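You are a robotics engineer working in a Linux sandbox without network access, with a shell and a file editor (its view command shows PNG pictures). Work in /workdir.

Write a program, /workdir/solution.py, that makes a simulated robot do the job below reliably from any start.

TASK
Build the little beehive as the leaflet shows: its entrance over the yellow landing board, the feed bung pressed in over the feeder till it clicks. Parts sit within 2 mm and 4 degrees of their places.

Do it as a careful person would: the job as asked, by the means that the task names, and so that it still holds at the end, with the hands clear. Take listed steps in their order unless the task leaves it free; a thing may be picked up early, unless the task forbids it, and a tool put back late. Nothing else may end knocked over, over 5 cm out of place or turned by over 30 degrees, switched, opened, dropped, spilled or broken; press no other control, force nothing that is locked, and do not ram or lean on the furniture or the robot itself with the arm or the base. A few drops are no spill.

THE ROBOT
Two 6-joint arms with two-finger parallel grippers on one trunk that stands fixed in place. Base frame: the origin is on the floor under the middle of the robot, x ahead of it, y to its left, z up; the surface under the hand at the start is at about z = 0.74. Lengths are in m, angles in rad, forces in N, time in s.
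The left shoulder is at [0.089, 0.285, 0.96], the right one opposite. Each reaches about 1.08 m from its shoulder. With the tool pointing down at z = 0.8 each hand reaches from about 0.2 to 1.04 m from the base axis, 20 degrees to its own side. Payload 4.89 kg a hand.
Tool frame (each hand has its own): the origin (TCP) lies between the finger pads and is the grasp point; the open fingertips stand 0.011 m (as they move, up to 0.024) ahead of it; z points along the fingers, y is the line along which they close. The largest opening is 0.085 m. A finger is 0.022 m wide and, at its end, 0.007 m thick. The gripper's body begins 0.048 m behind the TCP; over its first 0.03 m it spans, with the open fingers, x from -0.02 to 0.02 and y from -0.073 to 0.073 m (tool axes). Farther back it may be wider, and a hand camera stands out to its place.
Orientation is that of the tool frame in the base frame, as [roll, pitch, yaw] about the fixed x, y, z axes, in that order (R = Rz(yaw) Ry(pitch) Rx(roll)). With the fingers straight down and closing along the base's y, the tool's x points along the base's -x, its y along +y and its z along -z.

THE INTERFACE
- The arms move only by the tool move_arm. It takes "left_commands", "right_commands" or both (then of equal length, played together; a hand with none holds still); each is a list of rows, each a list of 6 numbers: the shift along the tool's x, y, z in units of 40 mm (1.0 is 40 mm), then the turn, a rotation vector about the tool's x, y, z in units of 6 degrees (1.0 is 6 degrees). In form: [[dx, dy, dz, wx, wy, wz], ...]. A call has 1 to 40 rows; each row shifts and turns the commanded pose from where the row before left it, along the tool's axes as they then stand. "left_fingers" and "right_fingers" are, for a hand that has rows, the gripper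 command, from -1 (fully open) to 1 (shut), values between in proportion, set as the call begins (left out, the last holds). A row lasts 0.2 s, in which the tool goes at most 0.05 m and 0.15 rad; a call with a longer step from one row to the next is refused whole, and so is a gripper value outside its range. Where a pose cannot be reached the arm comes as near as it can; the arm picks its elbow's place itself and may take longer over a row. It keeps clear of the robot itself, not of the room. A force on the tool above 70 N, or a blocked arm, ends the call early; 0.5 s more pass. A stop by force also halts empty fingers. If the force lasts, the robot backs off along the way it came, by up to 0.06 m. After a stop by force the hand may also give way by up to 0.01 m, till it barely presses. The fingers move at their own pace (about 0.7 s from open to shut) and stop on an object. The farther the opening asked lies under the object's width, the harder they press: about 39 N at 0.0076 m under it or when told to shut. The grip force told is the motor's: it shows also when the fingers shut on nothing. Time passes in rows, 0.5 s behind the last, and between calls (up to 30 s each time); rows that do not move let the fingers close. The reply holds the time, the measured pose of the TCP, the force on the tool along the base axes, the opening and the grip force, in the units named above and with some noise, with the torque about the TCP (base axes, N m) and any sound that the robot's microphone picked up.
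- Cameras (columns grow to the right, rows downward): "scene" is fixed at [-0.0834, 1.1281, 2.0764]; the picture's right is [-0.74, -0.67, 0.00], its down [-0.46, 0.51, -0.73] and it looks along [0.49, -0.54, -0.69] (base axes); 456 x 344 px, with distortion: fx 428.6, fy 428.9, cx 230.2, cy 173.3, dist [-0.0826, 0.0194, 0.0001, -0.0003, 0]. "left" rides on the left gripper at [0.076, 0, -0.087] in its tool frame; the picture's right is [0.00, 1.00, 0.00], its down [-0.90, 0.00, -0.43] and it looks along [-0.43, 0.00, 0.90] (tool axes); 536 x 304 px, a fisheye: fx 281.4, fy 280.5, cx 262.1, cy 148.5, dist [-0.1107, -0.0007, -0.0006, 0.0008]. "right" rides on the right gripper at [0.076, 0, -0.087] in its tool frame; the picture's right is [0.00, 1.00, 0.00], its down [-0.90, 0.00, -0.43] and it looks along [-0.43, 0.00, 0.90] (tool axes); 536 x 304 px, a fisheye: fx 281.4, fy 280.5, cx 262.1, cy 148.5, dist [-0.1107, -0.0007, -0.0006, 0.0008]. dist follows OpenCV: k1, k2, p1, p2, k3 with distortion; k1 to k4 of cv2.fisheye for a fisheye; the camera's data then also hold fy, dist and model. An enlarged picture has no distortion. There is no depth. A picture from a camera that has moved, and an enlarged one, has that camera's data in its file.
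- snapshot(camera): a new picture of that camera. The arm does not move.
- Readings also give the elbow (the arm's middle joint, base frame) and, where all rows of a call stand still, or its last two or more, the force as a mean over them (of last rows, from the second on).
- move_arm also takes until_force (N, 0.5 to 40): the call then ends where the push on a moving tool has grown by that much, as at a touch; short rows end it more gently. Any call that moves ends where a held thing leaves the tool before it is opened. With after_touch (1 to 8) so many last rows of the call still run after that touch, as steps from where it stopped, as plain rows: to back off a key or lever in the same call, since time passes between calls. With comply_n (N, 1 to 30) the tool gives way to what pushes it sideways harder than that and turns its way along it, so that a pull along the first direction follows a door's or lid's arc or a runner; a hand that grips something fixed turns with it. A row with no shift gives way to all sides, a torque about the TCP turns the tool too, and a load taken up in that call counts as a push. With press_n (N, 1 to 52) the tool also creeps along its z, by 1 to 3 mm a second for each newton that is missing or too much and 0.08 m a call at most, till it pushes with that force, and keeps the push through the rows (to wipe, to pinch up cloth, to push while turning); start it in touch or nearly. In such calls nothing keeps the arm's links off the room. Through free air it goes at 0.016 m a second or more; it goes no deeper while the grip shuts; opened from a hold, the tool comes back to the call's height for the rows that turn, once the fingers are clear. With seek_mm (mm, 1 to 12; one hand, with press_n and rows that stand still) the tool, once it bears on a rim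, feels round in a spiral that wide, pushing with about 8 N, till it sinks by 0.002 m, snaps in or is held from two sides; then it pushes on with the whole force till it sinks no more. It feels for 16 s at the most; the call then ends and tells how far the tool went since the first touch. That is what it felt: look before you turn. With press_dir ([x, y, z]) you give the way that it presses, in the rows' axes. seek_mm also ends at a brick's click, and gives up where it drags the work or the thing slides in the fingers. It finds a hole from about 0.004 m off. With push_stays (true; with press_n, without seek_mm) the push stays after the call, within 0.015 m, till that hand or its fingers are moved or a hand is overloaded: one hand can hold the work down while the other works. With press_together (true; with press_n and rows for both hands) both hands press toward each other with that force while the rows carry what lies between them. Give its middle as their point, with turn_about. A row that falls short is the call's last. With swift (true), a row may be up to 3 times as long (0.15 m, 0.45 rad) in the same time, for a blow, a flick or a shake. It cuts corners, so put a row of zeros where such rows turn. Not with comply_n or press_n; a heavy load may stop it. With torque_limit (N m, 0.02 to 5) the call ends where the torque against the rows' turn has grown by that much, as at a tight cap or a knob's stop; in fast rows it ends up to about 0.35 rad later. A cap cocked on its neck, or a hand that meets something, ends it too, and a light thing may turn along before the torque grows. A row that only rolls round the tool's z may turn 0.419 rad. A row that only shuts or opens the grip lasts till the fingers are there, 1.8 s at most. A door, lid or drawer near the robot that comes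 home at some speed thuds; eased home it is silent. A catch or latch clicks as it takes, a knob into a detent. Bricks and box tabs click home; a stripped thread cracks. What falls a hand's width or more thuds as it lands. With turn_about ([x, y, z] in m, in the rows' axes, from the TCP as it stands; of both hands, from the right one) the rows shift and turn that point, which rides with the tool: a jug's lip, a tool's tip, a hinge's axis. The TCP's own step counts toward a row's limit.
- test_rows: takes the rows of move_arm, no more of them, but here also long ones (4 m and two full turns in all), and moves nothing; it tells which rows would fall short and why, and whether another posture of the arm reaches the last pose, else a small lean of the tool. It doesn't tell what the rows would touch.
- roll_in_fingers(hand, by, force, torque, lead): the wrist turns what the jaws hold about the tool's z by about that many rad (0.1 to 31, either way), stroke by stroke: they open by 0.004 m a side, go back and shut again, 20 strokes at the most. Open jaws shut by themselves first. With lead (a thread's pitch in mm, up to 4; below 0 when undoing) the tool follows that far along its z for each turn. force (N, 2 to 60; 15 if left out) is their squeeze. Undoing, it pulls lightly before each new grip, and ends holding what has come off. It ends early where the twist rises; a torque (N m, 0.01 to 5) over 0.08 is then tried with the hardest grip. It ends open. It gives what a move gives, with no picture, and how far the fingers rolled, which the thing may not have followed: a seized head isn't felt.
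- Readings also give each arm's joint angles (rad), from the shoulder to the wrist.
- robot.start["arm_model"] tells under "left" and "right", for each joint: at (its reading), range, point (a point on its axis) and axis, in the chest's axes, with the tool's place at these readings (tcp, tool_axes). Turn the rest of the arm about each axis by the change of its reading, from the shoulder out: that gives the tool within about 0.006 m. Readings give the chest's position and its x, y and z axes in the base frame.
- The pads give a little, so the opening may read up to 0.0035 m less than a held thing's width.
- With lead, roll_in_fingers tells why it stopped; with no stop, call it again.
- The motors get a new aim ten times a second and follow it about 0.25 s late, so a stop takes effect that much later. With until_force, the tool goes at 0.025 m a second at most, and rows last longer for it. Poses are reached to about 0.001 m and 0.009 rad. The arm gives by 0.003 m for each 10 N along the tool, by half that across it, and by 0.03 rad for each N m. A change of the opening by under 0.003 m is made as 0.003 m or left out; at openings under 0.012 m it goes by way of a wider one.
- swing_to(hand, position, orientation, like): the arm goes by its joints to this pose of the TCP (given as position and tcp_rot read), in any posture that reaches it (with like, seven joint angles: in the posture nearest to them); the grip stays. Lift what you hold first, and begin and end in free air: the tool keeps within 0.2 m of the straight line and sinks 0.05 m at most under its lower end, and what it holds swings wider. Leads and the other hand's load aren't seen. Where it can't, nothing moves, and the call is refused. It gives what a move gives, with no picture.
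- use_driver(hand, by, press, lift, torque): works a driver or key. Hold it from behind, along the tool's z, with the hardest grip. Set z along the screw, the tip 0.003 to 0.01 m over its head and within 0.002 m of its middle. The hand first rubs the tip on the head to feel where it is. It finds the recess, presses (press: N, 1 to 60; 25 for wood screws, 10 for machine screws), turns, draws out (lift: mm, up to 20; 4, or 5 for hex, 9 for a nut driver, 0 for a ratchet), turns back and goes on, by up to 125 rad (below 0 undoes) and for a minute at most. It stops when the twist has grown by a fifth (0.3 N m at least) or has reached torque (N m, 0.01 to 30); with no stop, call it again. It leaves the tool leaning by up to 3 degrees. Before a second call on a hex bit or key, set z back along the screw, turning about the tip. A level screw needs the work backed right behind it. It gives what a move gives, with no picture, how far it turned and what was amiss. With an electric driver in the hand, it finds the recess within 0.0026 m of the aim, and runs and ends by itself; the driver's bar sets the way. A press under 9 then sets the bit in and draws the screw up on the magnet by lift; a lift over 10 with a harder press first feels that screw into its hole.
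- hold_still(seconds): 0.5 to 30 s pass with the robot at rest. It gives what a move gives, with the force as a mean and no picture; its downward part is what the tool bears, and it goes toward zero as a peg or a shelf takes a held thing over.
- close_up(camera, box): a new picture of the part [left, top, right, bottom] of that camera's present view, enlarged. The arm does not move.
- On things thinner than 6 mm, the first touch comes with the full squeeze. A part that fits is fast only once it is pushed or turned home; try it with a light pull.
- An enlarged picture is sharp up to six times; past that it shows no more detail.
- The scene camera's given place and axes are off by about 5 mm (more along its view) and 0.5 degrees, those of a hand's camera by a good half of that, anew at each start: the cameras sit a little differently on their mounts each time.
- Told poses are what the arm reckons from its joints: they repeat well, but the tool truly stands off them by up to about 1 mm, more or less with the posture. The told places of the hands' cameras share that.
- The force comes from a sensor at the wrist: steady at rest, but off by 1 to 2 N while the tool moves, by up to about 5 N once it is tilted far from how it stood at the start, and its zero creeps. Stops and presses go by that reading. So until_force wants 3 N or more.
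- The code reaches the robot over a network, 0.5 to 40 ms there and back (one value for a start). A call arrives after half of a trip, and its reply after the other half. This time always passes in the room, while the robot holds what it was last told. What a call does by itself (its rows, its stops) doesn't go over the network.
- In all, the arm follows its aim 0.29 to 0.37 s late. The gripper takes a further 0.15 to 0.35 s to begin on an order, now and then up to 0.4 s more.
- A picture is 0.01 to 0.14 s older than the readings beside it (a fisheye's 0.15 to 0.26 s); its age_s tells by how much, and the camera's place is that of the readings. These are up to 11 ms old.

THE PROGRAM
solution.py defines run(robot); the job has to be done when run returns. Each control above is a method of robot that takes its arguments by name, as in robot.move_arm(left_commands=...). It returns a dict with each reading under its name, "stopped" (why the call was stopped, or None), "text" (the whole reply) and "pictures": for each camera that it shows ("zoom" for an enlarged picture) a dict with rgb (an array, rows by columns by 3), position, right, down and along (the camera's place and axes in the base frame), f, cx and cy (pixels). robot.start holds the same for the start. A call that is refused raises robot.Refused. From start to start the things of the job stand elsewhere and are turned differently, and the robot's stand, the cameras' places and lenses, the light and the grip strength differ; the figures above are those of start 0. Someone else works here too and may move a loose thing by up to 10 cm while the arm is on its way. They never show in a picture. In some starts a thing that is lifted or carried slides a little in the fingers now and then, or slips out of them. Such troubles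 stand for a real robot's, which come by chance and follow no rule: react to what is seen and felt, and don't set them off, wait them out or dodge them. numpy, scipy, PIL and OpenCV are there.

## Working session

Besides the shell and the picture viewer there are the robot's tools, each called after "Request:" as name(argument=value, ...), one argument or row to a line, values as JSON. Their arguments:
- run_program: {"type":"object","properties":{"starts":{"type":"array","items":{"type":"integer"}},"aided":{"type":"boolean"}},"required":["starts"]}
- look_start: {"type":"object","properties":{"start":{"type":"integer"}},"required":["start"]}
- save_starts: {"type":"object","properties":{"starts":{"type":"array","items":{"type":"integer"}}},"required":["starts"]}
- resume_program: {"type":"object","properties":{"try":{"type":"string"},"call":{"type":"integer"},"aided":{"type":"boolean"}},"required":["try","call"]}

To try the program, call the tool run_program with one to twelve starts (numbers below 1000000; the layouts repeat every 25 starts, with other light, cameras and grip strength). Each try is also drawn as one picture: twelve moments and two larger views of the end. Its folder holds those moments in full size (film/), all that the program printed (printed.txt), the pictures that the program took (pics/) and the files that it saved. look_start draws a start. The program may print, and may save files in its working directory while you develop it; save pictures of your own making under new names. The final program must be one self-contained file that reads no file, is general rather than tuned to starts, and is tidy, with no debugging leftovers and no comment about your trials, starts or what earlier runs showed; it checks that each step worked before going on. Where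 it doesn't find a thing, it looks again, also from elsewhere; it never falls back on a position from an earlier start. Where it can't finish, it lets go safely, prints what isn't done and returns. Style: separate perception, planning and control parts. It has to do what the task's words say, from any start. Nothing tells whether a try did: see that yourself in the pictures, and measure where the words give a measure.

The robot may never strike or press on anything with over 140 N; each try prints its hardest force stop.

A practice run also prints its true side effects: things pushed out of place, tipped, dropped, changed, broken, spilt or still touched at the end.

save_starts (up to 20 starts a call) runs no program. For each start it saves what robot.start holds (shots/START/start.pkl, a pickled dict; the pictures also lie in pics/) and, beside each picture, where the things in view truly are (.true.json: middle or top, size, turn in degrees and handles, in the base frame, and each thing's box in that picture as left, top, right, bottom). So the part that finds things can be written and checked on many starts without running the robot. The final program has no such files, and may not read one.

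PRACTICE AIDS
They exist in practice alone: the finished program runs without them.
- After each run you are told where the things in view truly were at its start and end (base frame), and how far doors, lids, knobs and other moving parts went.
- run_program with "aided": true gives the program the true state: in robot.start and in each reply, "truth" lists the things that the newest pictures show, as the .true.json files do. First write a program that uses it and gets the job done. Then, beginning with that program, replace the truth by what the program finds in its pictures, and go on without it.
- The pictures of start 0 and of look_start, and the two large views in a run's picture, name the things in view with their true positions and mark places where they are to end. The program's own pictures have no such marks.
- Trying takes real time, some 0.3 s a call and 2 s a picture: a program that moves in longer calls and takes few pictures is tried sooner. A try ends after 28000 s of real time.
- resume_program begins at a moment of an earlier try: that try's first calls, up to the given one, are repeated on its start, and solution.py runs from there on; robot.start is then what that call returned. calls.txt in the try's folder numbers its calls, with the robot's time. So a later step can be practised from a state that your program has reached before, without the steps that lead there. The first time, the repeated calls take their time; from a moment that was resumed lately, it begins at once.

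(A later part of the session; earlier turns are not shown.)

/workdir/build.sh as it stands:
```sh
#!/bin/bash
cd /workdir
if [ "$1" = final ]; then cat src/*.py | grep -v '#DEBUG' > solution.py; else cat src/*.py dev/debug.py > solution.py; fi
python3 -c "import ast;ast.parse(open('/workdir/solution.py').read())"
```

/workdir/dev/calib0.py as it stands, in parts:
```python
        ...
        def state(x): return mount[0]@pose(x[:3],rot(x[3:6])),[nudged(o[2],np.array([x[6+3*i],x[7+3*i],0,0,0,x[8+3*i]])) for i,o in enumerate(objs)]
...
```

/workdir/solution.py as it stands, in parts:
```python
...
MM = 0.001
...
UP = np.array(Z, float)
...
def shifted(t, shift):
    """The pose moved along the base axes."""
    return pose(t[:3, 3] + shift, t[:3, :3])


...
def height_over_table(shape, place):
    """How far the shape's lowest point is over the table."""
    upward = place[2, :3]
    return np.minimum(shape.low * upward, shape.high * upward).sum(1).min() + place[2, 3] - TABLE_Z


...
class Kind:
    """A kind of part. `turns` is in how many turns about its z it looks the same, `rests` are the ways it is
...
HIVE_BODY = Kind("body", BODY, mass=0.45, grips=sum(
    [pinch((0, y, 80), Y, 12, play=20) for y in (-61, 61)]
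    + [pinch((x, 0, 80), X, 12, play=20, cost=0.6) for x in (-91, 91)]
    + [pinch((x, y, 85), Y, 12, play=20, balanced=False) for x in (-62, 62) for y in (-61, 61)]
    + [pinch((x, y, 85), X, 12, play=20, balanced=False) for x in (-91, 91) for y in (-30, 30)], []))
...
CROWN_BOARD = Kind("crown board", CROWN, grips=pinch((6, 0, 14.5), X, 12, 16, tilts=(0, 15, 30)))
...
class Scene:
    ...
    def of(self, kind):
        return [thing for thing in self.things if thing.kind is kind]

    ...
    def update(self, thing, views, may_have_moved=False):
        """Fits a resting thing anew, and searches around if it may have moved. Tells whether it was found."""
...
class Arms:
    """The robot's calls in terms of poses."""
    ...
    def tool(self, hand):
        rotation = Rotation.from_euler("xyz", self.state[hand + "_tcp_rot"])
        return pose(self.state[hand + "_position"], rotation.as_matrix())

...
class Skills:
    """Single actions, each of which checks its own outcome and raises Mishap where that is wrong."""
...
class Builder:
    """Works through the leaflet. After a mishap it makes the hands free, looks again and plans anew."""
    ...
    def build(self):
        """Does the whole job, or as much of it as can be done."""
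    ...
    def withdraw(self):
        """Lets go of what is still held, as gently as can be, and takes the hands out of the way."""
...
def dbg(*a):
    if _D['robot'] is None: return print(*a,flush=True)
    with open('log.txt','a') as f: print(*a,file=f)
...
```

```bash
cd /workdir; cat dev/drops.py dev/mkdrop.sh dev/mkres.py; cat src/50_arms.py src/42_router.py; sed -n 290,360p src/32_scene.py; grep -h -B3 -A12 "slipped" runs/030_start{69,84,86}/log.txt | cut -c1-160
```

```text
# ---- deliberate drops to exercise the recovery (dev builds only)
def _drop(sk,hand):
    hold=sk.holds[hand]; dbg('DROPPING',hold.thing.kind.name)
    sk.arms.set_fingers(hand,min(hold.opening+0.007,0.085)); sk.arms.move(hand,shifted(sk.arms.aim[hand],0.02*UP)); sk.arms.set_fingers(hand,0)
    sk.move(hand,sk.arms.aim[hand])
def _next(name,where):
    for d in DROPS:
        if d[:2]==(name,where): DROPS.remove(d); return d
_lift=Skills.lift
def _lift2(self,hand):
    _lift(self,hand); d=_next(self.holds[hand].thing.kind.name,'lift')
    if d and d[2]:
        R=self.holds[hand].thing.pose[:3,:3]
        self.move(hand,shifted(self.arms.aim[hand],(d[2]*MM-LIFT_OFF)*UP),shifted(self.arms.aim[hand],(d[2]*MM-LIFT_OFF)*UP+R@np.array([d[3],d[4],0])*MM*[1,1,0]),step=0.01)
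        if d[5:]: self.move(hand,self.arms.aim[hand]@pose(rotation=rot_y(d[5]*DEG)))
        _drop(self,hand)
Skills.lift=_lift2
_sink=Skills.sink
def _sink2(self,hand,goal,*a):
    d=_next(self.holds[hand].thing.kind.name,'seat')
    if d and d[2] is not None:
        h=self.holds[hand]; over=(h.thing.pose-goal)[2,3]
        self.move(hand,shifted(self.arms.aim[hand],goal[:3,:3]@np.array([d[3],d[4],0])*MM)); self.move(hand,shifted(self.arms.aim[hand],(d[2]*MM-over)*UP),step=0.004,until_force=5); _drop(self,hand)
    return _sink(self,hand,goal,*a)
Skills.sink=_sink2
_persist=Builder.persist
def _persist2(self,action):
    try: _persist(self,action)
    except Mishap as m:
        print('SKIPPING after',m); dbg('SKIPPING',m)
        self.withdraw(); st=action.args[0]
        for t in self.scene.missing or [t for t in self.scene.of(st.kind) if t.loose][:1]:
            t.kind=Kind('junk',t.kind.shape)
Builder.persist=_persist2
TRIES=6
#!/bin/bash
cd /workdir; ./build.sh; echo "DROPS=$1" >> solution.py; cat dev/drops.py >> solution.py; python3 -c "import ast;ast.parse(open('/workdir/solution.py').read())"
# python3 mkres.py RUN FIT NSTEPS_DONE  -> /workdir/dev/resume_tail.py (append to a dev build)
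from load import *
import base64
run,n,done=sys.argv[1],int(sys.argv[2]),int(sys.argv[3])
vs,_=getsurvey(run,1,fresh=True); sc=Scene(); sc.take_stock(vs)
d=pickle.load(open(f'/workdir/runs/{run}/f{n:03d}.pkl','rb'))
things=[(d['kind'],d['before'])]
for b,l,h,p in d['hidden'][1:]:
    k=[k for k in KINDS.values() if k.shape.low.shape==l.shape and np.allclose(k.shape.low,l)]
    things.append((k[0].name,p))
cams={v.hand:(v.source.mount,v.source.table_tone) for v in vs}
print([(a,p[:3,3].round(3)) for a,p in things])
blob=base64.b64encode(pickle.dumps(dict(things=[(a,p.tolist()) for a,p in things],cams=cams,table=sc.table,wall=sc.wall_y,done=done))).decode()
open('/workdir/dev/resume_tail.py','w').write(f'''
import base64
_R=pickle.loads(base64.b64decode("{blob}"))
def run(robot):
    robot=dbg_start(robot)
    st=dict(robot.hold_still(seconds=0.5)); st['pictures']={{h:robot.snapshot(camera=h)['pictures'][h] for h in HANDS}}; robot.start=st
    b=Builder(robot); K={{k.name:k for k in list(globals().values()) if isinstance(k,Kind)}}
    b.scene.things=[Thing(K[a],np.array(p)) for a,p in _R['things']]; b.scene.table=_R['table']; b.scene.wall_y=_R['wall']
    for h in HANDS: b.arms.cameras[h].mount,b.arms.cameras[h].table_tone=_R['cams'][h]
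    fl=b.scene.of(HIVE_FLOOR)[0]; fl.built=True; b.planner.site=fl.pose
    for s in STEPS[:_R['done']]:
        g=s.goals(b.scene.of(s.host)[0].pose)[0]; t=min(b.scene.of(s.kind),key=lambda t:distance(t.pose,g)); t.built=True; b.placed[s]=t,'left'
    try:
        for s in STEPS[_R['done']:]: b.persist(functools.partial(b.do_step,s))
    finally: b.withdraw()
''')
# ======================================================================================
# Control: the arms
# ======================================================================================

MOST_ROWS = 40


class Mishap(Exception):
    """Something went wrong that a new look and a new try may mend. `lost` is a thing to look for then."""

    def __init__(self, text, lost=None):
        super().__init__(text)
        self.lost = lost


def rows_through(poses):
    steps = [inverse(a) @ b for a, b in zip(poses, poses[1:])]
    return [np.r_[s[:3, 3] / 0.04, rot_vector(s[:3, :3]) / (6 * DEG)].tolist() for s in steps]


class Arms:
    """The robot's calls in terms of poses."""

    def __init__(self, robot):
        self.robot, self.state = robot, robot.start
        self.cameras = {hand: Camera() for hand in HANDS}
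        self.aim = {hand: self.tool(hand) for hand in HANDS}
        self.settled = True
        self.clicks = 0

    def _call(self, control, **arguments):
        try:
            return control(**arguments)
        except self.robot.Refused as refusal:
            raise Mishap(f"the robot refused a call ({refusal})") from refusal

    def tool(self, hand):
        rotation = Rotation.from_euler("xyz", self.state[hand + "_tcp_rot"])
        return pose(self.state[hand + "_position"], rotation.as_matrix())

    def opening(self, hand):
        return self.state[hand + "_opening"]

    def force(self, hand):
        return np.array(self.state[hand + "_force"])

    def follow(self, paths, widths=None, **options):
        """Plays a list of poses for each hand in paths. Returns why it was stopped, or None."""
        count = max(map(len, paths.values()))
        paths = {hand: poses + poses[-1:] * (count - len(poses)) for hand, poses in paths.items()}
        options.update({hand + "_fingers": float(np.clip(1 - 2 * width / WIDEST, -1, 1))
                        for hand, width in (widths or {}).items()})
        for done in range(0, count, MOST_ROWS):
            chunk = {hand: [self.aim[hand]] + poses[done:done + MOST_ROWS] for hand, poses in paths.items()}
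            rows = {hand + "_commands": rows_through(poses) for hand, poses in chunk.items()}
            self.state = self._call(self.robot.move_arm, **rows, **options)
            self.settled = False
            self.clicks += any(sound in str(self.state.get("heard")) for sound in ("snap", "click"))
            dbg_call(self, chunk, options) #DEBUG
            for hand, poses in chunk.items():
                self._update_aim(hand, poses)
            if self.state["stopped"]:
                break
        return self.state["stopped"]

    def _update_aim(self, hand, poses):
        """Keeps track of the commanded pose, from which the next rows count."""
        tool, aim = self.tool(hand), poses[-1]
        if self.state["stopped"]:
            passed = [blend(a, b, s) for a, b in zip(poses, poses[1:]) for s in np.linspace(0, 1, 21)]
            aim = min(passed, key=lambda p: distance(p, tool) + 0.05 * turn_between(p, tool))
        pressing = np.linalg.norm(self.force(hand)) > 7
        if not pressing and (distance(aim, tool) > 2 * MM or turn_between(aim, tool) > 0.014):
            aim = tool
        self.aim[hand] = aim

    def move(self, hand, *targets, step=0.04, width=None, **options):
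        """Goes through the targets on straight lines."""
        poses = [self.aim[hand]]
        for target in targets:
            if len(poses) == 1 or distance(poses[-1], target) + turn_between(poses[-1], target) > 1e-6:
                poses += poses[1:][-1:] + glide(hand, poses[-1], target, step, min(0.12, max(4 * step, 0.03)))
        return self.follow({hand: poses[1:]}, None if width is None else {hand: width}, **options)

    def move_both(self, targets, width=None):
        return self.follow({hand: glide(hand, self.aim[hand], target) for hand, target in targets.items()},
                           width and dict.fromkeys(targets, width))

    def set_fingers(self, hand, width):
        self.follow({hand: [self.aim[hand]] * 2}, {hand: width})
        return self.opening(hand)

    def picture(self, hand, points=None):
        """A picture from the hand's camera, enlarged to the points if there are any."""
        if not self.settled:
            self.state, self.settled = self._call(self.robot.hold_still, seconds=0.5), True
        blank = self._view(hand, self.robot.start["pictures"][hand])
        rows, columns = blank.rgb.shape[:2]
        low, high = np.zeros(2), np.array([columns, rows])
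        if points is not None:
            pixels = blank.project(points)
            low = np.clip(pixels.min(0) - 6, 0, high - 60)
            high = np.clip(pixels.max(0) + 6, low + 60, high)
        if high[0] - low[0] > rows:
            return self._view(hand, self._call(self.robot.snapshot, camera=hand)["pictures"][hand])
        box = [int(v) for v in np.r_[low, high]]
        return self._view(hand, self._call(self.robot.close_up, camera=hand, box=box)["pictures"]["zoom"])

    def _view(self, hand, picture):
        return View(picture, self.cameras[hand], hand, self.tool(hand), self.opening(hand))


class Router:
    """Finds clear paths for a hand with this opening. `load` is the thing it holds, at the pose `in_hand`."""

    def __init__(self, planner, hand, opening, load=None, in_hand=None):
        self.planner, self.hand, self.opening, self.load, self.in_hand = planner, hand, opening, load, in_hand

    def route(self, start, end):
        """Waypoints of a low, clear path from start to end; None if there is none."""
        over_start, over_end = list(self._above(start)), list(self._above(end))
        for margin in (15 * MM, 6 * MM) if self.load else (40 * MM, 15 * MM, 6 * MM):
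            way = self._join(over_start, over_end, margin)
            if way:
                return way + [end]
        way = self._join(over_start, self._beside(end), 6 * MM) or self._join(self._beside(start), over_end, 6 * MM)
        return way and way + [end]

    def way_out(self, tool):
        """The small move that gains most room, from a pose from which there is no clear path."""
        rise, upright = UP * (tool[2, 3] < PARKED[self.hand][2, 3]), np.cross(tool[:3, 2], -UP)
        options = []
        for way, turn in itertools.product(((0, 0, 0), inward(self.hand, tool[:3, 3]), Y, (0, -1, 0)), (0, 0.25)):
            out = nudged(tool, np.r_[0.03 * (rise + way), turn * upright])
            room = min(self._room(out), 0.03) + min(self._room(blend(tool, out, 0.5)), 0)
            options.append((min(strain(self.hand, out), 10) / 200 - room - turn / 100, out))
        return min(options, key=first)[1]

    def _room(self, tool):
        least = self.planner.hand_clearance(self.hand, tool, self.opening, self.load)
        if self.load:
            shape, place = self.load.shape, tool @ self.in_hand
            least = min(least, self.planner.clearance(shape, place, self.load), height_over_table(shape, place))
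        return least

    def _is_clear(self, start, end, margin):
        return all(strain(self.hand, tool) < np.inf and self._room(tool) >= margin
                   for tool in [start] + glide(self.hand, start, end, 0.02, 0.1))

    def _above(self, tool):
        """Heights and poses over the tool pose, drawn in towards the shoulder where the reach needs it."""
        least = min(2 * MM, self._room(tool))
        for rise in (0, 0.02, 0.045, 0.075, 0.11, 0.15, 0.2):
            for pull in (0, 0.02, 0.04, 0.07, 0.1):
                top = shifted(tool, rise * UP + pull * inward(self.hand, tool[:3, 3]))
                rooms = map(self._room, glide(self.hand, tool, top, 0.015))
                if strain(self.hand, top) < np.inf and (pull == 0 or min(rooms) >= least):
                    yield rise, top
                    break

    def _beside(self, tool):
        """Distances and poses level with the tool pose, with a clear way to it."""
        for heading, length in itertools.product(np.arange(-105, 106, 15) * DEG, (0.08, 0.16)):
            aside = shifted(tool, length * rot_z(heading) @ inward(self.hand, tool[:3, 3]))
            if self._is_clear(tool, aside, 4 * MM):
                yield length, aside

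    def _join(self, starts, ends, margin):
        """The clear way between the cheapest of the starts and of the ends that have one."""
        starts, ends = ([(cost, tool) for cost, tool in choices if self._is_clear(tool, tool, margin)]
                        for choices in (starts, ends))
        pairs = sorted(((cost_a + cost_b, a, b) for cost_a, a in starts for cost_b, b in ends), key=first)
        for _, a, b in pairs[:60]:
            middle = blend(a, b, 0.5)
            for way in ([a, b], [a, shifted(middle, 0.08 * inward(self.hand, middle[:3, 3])), b]):
                if all(self._is_clear(p, q, margin) for p, q in zip(way, way[1:])):
                    return way
        return None


        return True

    def locate(self, thing, overlay, better_than=FAIR_MATCH, count=4):
        """Searches the overlay for a thing that stands by itself or, once it has been missed, lies anyhow."""
        self.veil(overlay.views)
        rests = thing.kind.rests + (thing.kind.tumbles if thing.misses else [])
        quality, place = self.search(thing.kind, thing.shape, overlay, rests, count)
        dbg(f'  locate {thing.kind.name} q{quality:.2f} (needs {better_than:.2f})', None if place is None else place[:3, 3].round(3)) #DEBUG
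        if quality > better_than:
            thing.pose, thing.lost, thing.built, thing.faint = place, False, False, quality < PLAIN_MATCH

    def revise(self, views):
        """Checks the things against new pictures of the whole table, and searches for those that have moved."""
        floor, rack = self.of(HIVE_FLOOR)[0], self.of(FRAME_RACK)[0]
        if floor.built:
            self._revise_group(floor, [thing for thing in self.things if thing.built], views)
        self._revise_group(rack, [thing for thing in self.known if stands_in(rack, thing.shape, thing.pose)], views)
        needed = {}
        for thing in self.known:
            if thing.kind not in (LEAFLET_STAND, FRAME_RACK) and (thing.lost or not thing.built):
                best_views = clearest(self.veil(views), thing.shape, thing.pose)
                quality, place = refit(thing.kind, thing.shape, thing.pose, best_views)
                if quality < GOOD_MATCH:
                    needed[thing] = GOOD_MATCH + quality / 2
                elif not thing.built:
                    thing.pose = place
        needed.update({thing: FAIR_MATCH for thing in self.things if thing not in self.known})
        overlay = Overlay(self.veil(views, needed), *WORK_AREA)
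        for thing, quality in needed.items():
            self.locate(thing, overlay, quality)
        for thing in self.known:
            thing.lost = False

    def _revise_group(self, base, members, views):
        """Finds things anew that move together with their base."""
        whole = joined([(thing.shape, (inverse(base.pose) @ thing.pose)[:3, 3] / MM) for thing in members])
        everything, self.things = self.things, [thing for thing in self.things if thing not in members]
        quality, place = refit(base.kind, whole, base.pose, clearest(self.veil(views), whole, base.pose))
        if quality < GOOD_MATCH:
            other, elsewhere = self.search(base.kind, whole, Overlay(views, *WORK_AREA), [np.eye(4)])
            quality, place = (other, elsewhere) if other > 1.3 * quality else (quality, place)
        self.things, base.lost = everything, False
        dbg(f'  group {base.kind.name} q{quality:.2f} moved', ((place - base.pose)[:3, 3] / MM).round(1)) #DEBUG
        if quality > 0.8 * GOOD_MATCH:
            change = place @ inverse(base.pose)
            for thing in members:
                thing.pose = change @ thing.pose

    def _table_outline(self, overlay):
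        """The convex outline of the things and of the bare top around them."""
        bare = cv2.GaussianBlur(overlay.colour(0, "table"), (0, 0), 1.5) > 115
        bare = cv2.morphologyEx(bare.astype(np.uint8), cv2.MORPH_OPEN, np.ones((7, 7)))
        corners = np.vstack([apply(thing.pose, thing.shape.corners)[:, :2] for thing in self.known])
        among = np.zeros_like(bare)
        cv2.fillConvexPoly(among, cv2.convexHull(np.ascontiguousarray(overlay.cells_of(corners)[:, ::-1])), 1)
        _, labels = cv2.connectedComponents(bare)
        top = np.isin(labels, labels[(cv2.dilate(among, np.ones((1, 41))) & bare) > 0])
        return cv2.convexHull(np.vstack([corners, overlay.points_of(np.argwhere(top))]).astype(np.float32))

    def within_table(self, point):
        """How far the point is inside the table's outline."""
        return cv2.pointPolygonTest(self.table, (float(point[0]), float(point[1])), True)

    def over_table(self, shape, place):
        return self.table is None or self.within_table(apply(place, shape.centre)) > -TABLE_RIM

    def on_table(self, shape, place, margin):
        return all(self.within_table(corner) > margin for corner in apply(place, shape.corners))


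  #7 update floor q0.44 d[ 0.3  0.2 -0.3] r[-0.  -0.  -0.1] | err[ 0.1  0.5 -0.2] yaw -0.2 tilt 0
  #8 grasped floor q0.49 d[-0.3 -1.2  0.1] r[-0.1 -0.1  0.2] | err[-0.8 -0.2  0.3] yaw -0.4 tilt 0
    bias [ 0.2  0.1 -0.1] [ 0.2 -0.4 -0.1]
MISHAP the floor slipped out of the fingers 155.5
  fallen floor [0.45 0.2  0.17 0.12 0.1  0.02]
  #9 fallen h-0 tilt 0 floor q0.45 d[-14.8  10.7 -24.9] r[-0.1  0.2 12.3] | err[-0.3 -0.4 -0.1] yaw -0.6 tilt 0
shift floor right to [0.76 0.  ] tilt 0 cost 0.6
  #10 update floor q0.42 d[-0.3  0.1 -0.2] r[-0.   0.   0.1] | err[-0.6 -0.3 -0.3] yaw -0.5 tilt 0
  #11 grasped floor q0.50 d[0.3 1.1 0.3] r[-0.2 -0.1  0.3] | err[-0.7 -0.4  0.6] yaw -0.8 tilt 0
    bias [0.1 0.1 0.2] [ 0.2 -0.4 -0.1]
  #12 held 0.44* 0.45 0.47 floor q0.44 d[1.1 1.  0.5] r[-0.1 -0.   0.4] | err[ 0.5 -0.7  0.6] yaw -0.3 tilt 0
STEP mesh screen right tilt 0 cost 0.5 t=210.6
  #13 update mesh screen q0.44 d[ 0.3 -0.5  0.1] r[-0.  -0.  -0.4] | err[0.3 0.5 0.1] yaw -0.4 tilt 0
  #14 grasped mesh screen q0.51 d[-0.7  0.2 -0. ] r[0.3 0.  0.2] | err[-1.   0.7 -0.2] yaw 0.4 tilt 0
    bias [-0.6 -0.   2. ] [-0.2  0.2 -0. ]
  #15 held 0.63* 0.64 0.64 mesh screen q0.63 d[-0.2  0.   0.2] r[ 0.2 -0.   0. ] | err[-0.4  0.5  0.4] yaw 0.3 tilt 0
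--
  #69 grasped roof q0.46 d[-0.  -1.3 -0. ] r[-0.   0.  -0.1] | err[ 0.6 -1.1  0.3] yaw -0.5 tilt 0
    bias [ 0.3  0.  -0.8] [ 0.8  0.3 -0. ]
  SOUND 'thud' 766.1
MISHAP the roof slipped out of the fingers 767.7
  fallen roof [0.47 0.4  0.15]
  #70 fallen h-2 tilt 0 roof q0.53 d[   5.9   -6.3 -175.7] r[0.1 0.1 5.8] | err[ 0.1 -0.1 -1.7] yaw 0.1 tilt 0
STEP roof right tilt 0 cost 0.3 t=785.0
  #71 update crown board q0.47 d[-0.  0. -0.] r[ 0.  0. -0.] | err[ 0.8 -0.6 -0.1] yaw 0.4 tilt 0
  #72 update roof q0.53 d[-0.7  0.5 -0. ] r[ 0.  -0.  -0.2] | err[-0.6  0.3 -1.7] yaw -0.0 tilt 0
  #73 grasped roof q0.29 d[-0.2 -1.2 -0. ] r[ 0.2 -0.1 -0.1] | err[-0.4 -0.6  1.7] yaw 0.1 tilt 0
    bias [-0.1  0.5  0.7] [ 0.8  0.2 -0. ]
  #74 held 0.51* 0.50 0.48 roof q0.51 d[ 0.  0. -0.] r[-0.1 -0.1  0.1] | err[-0.9 -0.9  1.5] yaw -0.6 tilt 0
  lowered: over -1.8 of 22, off [-0.2 -0.2] F [ 0.4  0.1 -1.5]
  #75 inspect roof q0.38 d[-1.6 -0.7 -0. ] r[0.  0.  0.1] | err[-0.8 -1.2 -0.1] yaw -0.6 tilt 0
--
  #74 update roof q0.49 d[ 0.1 -0.6 -0.1] r[ 0.   0.  -0.2] | err[ 0.   0.2 -0.3] yaw -0.5 tilt 0
  #75 grasped roof q0.33 d[ 0.4 -0.  -0.1] r[ 0.1 -0.   0.2] | err[0.6 1.1 0.2] yaw 0.3 tilt 0
    bias [ 0.9 -0.4 -1.1] [-0.6  0.2  0.1]
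MISHAP the roof slipped out of the fingers 820.6
  fallen roof [0.48 0.43 0.25]
  #76 fallen h-0 tilt 0 roof q0.48 d[  0.    2.9 -24.9] r[ 0.  -0.  -0.4] | err[-0.4  0.1 -0.2] yaw -0.1 tilt 0
STEP roof right tilt 15 cost 0.9 t=839.2
  #77 update crown board q0.43 d[ 0.3  0.5 -0. ] r[0. 0. 0.] | err[ 0.3  1.3 -0.2] yaw 0.5 tilt 0
  #78 update roof q0.46 d[ 0.  -0.5 -0.2] r[ 0.   0.  -0.1] | err[-0.3 -0.4 -0.4] yaw -0.3 tilt 0
  #79 grasped roof q0.34 d[-0.2 -1.3  0.1] r[-0.1 -0.  -0. ] | err[0.4 0.2 0.3] yaw -0.2 tilt 0
    bias [ 0.5  0.5 -0.8] [ 0.4  0.3 -0.4]
  #80 held 0.01 0.47* 0.46 roof q0.47 d[1.4 0.1 4.9] r[-0.2 -0.  -0.1] | err[ 0.3 -0.4  0.5] yaw 0.4 tilt 0
  lowered: over -0.7 of 22, off [-0.1 -0.3] F [ 0.9  0.3 -0.5]
  #81 inspect roof q0.37 d[ 0.2 -0.1 -0.1] r[ 0.   0.  -0.3] | err[ 0.5 -0.4 -0.3] yaw 0.2 tilt 0
```

```bash
cd /workdir/runs; for r in 02[0-9]_start* 030_start*; do [ -f $r/log.txt ] || continue; grep -q DROPPING $r/log.txt && continue; grep "MISHAP.*slipped" $r/log.txt | while read l; do t=${l##* }; n=$(echo $l | sed 's/MISHAP the //; s/ slipped.*//'); echo -n "$r $n t=$t :: "; awk -v t=$t '$1<t-0.01{a=b;b=c;c=$0} END{split(c,x," ");split(b,y," "); print x[3],x[4],x[5],x[6],x[7], "dt",x[1]-y[1]}' $r/moves.txt | cut -c1-90; done; done; grep -h "leaves\|left the\|slipped\|lost" 030_start84/moves.txt | head
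```

```text
022_start42 division board t=358.7 :: 7 {'until_force': 15} [0.7786, 0.2077, dt 3.1
022_start44 roof t=963.8 :: 28 {} [0.7977, -0.1962, 0.9404] dt 4.5
022_start44 roof t=1024.2 :: 18 {} [0.8358, -0.2218, 0.9354] dt 3.3
023_start48 floor t=196.9 :: 13 {} [0.6996, 0.0845, 0.8035] dt 3.7
024_start51 wax frame t=707.3 :: 23 {} [0.6889, 0.2023, 0.9552] dt 3.5
025_start53 feeder t=106.4 :: 40 {} [0.6595, 0.0891, 0.9766] dt 5.9
025_start55 feeder t=75.5 :: 7 {'until_force': 15} [0.6657, 0.0975, dt 3.2
025_start76 feeder t=459.5 :: 26 {} [0.8297, 0.21, 0.9737] dt 4.4
027_start61 wax frame t=464.2 :: 18 {} [0.6685, 0.0975, 1.0078] dt 4.3
027_start62 roof t=813.2 :: 7 {'until_force': 15} [0.9442, -0.2411, dt 3.1
027_start64 feed bung t=825.3 :: 22 {} [0.8237, -0.3316, 0.8422] dt 2.6
027_start66 feeder t=107.9 :: 29 {} [0.7932, 0.4738, 0.8688] dt 7.8
027_start66 wax frame t=482.7 :: 15 {} [0.6762, 0.1714, 0.9772] dt 2.7
027_start69 feeder t=79.1 :: 7 {'until_force': 15} [0.6946, 0.0109, dt 3.7
027_start69 feeder t=142.9 :: 29 {} [0.6941, 0.4255, 0.8992] dt 7.7
027_start77 feeder t=91.8 :: 10 {'until_force': 3.0} [0.8208, 0.5246, dt 0.7
027_start77 entrance slide t=346.8 :: 7 {'until_force': 15} [0.7677, 0.4117, dt 3.1
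030_start69 floor t=155.5 :: 28 {} [0.856, -0.0583, 0.8027] dt 2.1
030_start84 roof t=767.7 :: 23 {} [0.8807, -0.2057, 0.9712] dt 3.9
030_start86 roof t=820.6 :: 7 {'until_force': 15} [0.9016, -0.1521, dt 3.3
766.1 right 23 {} [0.8807, -0.2057, 0.9712] F [-0.1, 0.0, 0.2] [0.0, -0.03, 0.01] w 0.0 22.3 stopped in row 10 (right hand): the held thing left the tool; the commanded pose is now the measured one thud
```

```bash
cd /workdir; cat > dev/drops2.py <<'E'

# ---- drops at random moments of a carry, to exercise the recovery (dev builds only)
_RD={'rng':None,'at':None,'done':set(),'hand':None,'width':0,'n':0}
_lift=Skills.lift
def _lift2(self,hand):
    if _RD['rng'] is None: _RD['rng']=np.random.default_rng(int(abs(self.arms.robot.start['left_position'][0])*1e4)+SEED+int(self.arms.state['clock']*10))
    h=self.holds[hand]; rng=_RD['rng']; _RD['at']=None
    if h.thing not in _RD['done'] and _RD['n']<MOST:
        _RD['done'].add(h.thing)
        if rng.random()<CHANCE.get(h.thing.kind.name,0):
            _RD.update(at=self.arms.state['clock']+rng.uniform(1.5,8),hand=hand,width=h.opening,sk=self,thing=h.thing)
    _lift(self,hand)
Skills.lift=_lift2
_follow=Arms.follow
def _follow2(self,paths,widths=None,**o):
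    hand=_RD['hand']
    if _RD['at'] is None or list(paths)!=[hand] or widths or hand not in _RD['sk'].holds or _RD['sk'].holds[hand].thing is not _RD['thing']: return _follow(self,paths,widths,**o)
    p=paths[hand]; k=int(max(0,_RD['at']-self.state['clock'])/(0.35 if o else 0.2))
    if k>=len(p): return _follow(self,paths,widths,**o)
    _RD['at']=None; _RD['n']+=1
    if k>1 and _follow(self,{hand:p[:k-1]},None,**o): pass
    k=max(k-1,0); th=_RD['thing']; pl=self.tool(hand)@_RD['sk'].holds[hand].in_hand
    print('DROP',th.kind.name,f'h{height_over_table(th.shape,pl)/MM:.0f}',pl[:2,3].round(2),self.state['clock']); dbg('DROPPING',th.kind.name,f'h{height_over_table(th.shape,pl)/MM:.0f}',pl[:2,3].round(2),self.state['clock'])
    rest=p[k:k+3]; rest=rest+rest[-1:]*(3-len(rest))
    _follow(self,{hand:rest},{hand:min(_RD['width']+0.008,0.085)})
    _follow(self,{hand:[shifted(self.aim[hand],0.015*UP)]*2}); _follow(self,{hand:[self.aim[hand]]*2},{hand:0})
    return 'dropped'
Arms.follow=_follow2
_persist=Builder.persist
def _persist2(self,action):
    try: _persist(self,action)
    except Mishap as m:
        print('SKIPPING after',m); dbg('SKIPPING',m)
        if not hasattr(action,'args'): raise
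        self.withdraw(); st=action.args[0]
        for t in self.scene.missing or [t for t in self.scene.of(st.kind) if t.loose][:1]:
            if t.kind is not st.kind or t.kind in (HIVE_BODY,CROWN_BOARD): raise
            t.kind=Kind('junk',t.kind.shape)
Builder.persist=_persist2
TRIES=8
E
cat > dev/mkdrop2.sh <<'E'
#!/bin/bash
cd /workdir; ./build.sh; echo "SEED=$1; MOST=$2; CHANCE=$3" >> solution.py; cat dev/drops2.py >> solution.py; python3 -c "import ast;ast.parse(open('/workdir/solution.py').read())"
E
chmod +x dev/mkdrop2.sh; cp -r src src_030
dev/mkdrop2.sh 1 5 "{'entrance slide':.5,'division board':.5,'feeder':.5,'wax frame':.3,'feed bung':.6,'cell plug':.6,'mesh screen':.3,'crown board':.4,'body':.25,'roof':.3,'floor':.15}"; tail -5 solution.py
```

```text
        for t in self.scene.missing or [t for t in self.scene.of(st.kind) if t.loose][:1]:
            if t.kind is not st.kind or t.kind in (HIVE_BODY,CROWN_BOARD): raise
            t.kind=Kind('junk',t.kind.shape)
Builder.persist=_persist2
TRIES=8
```

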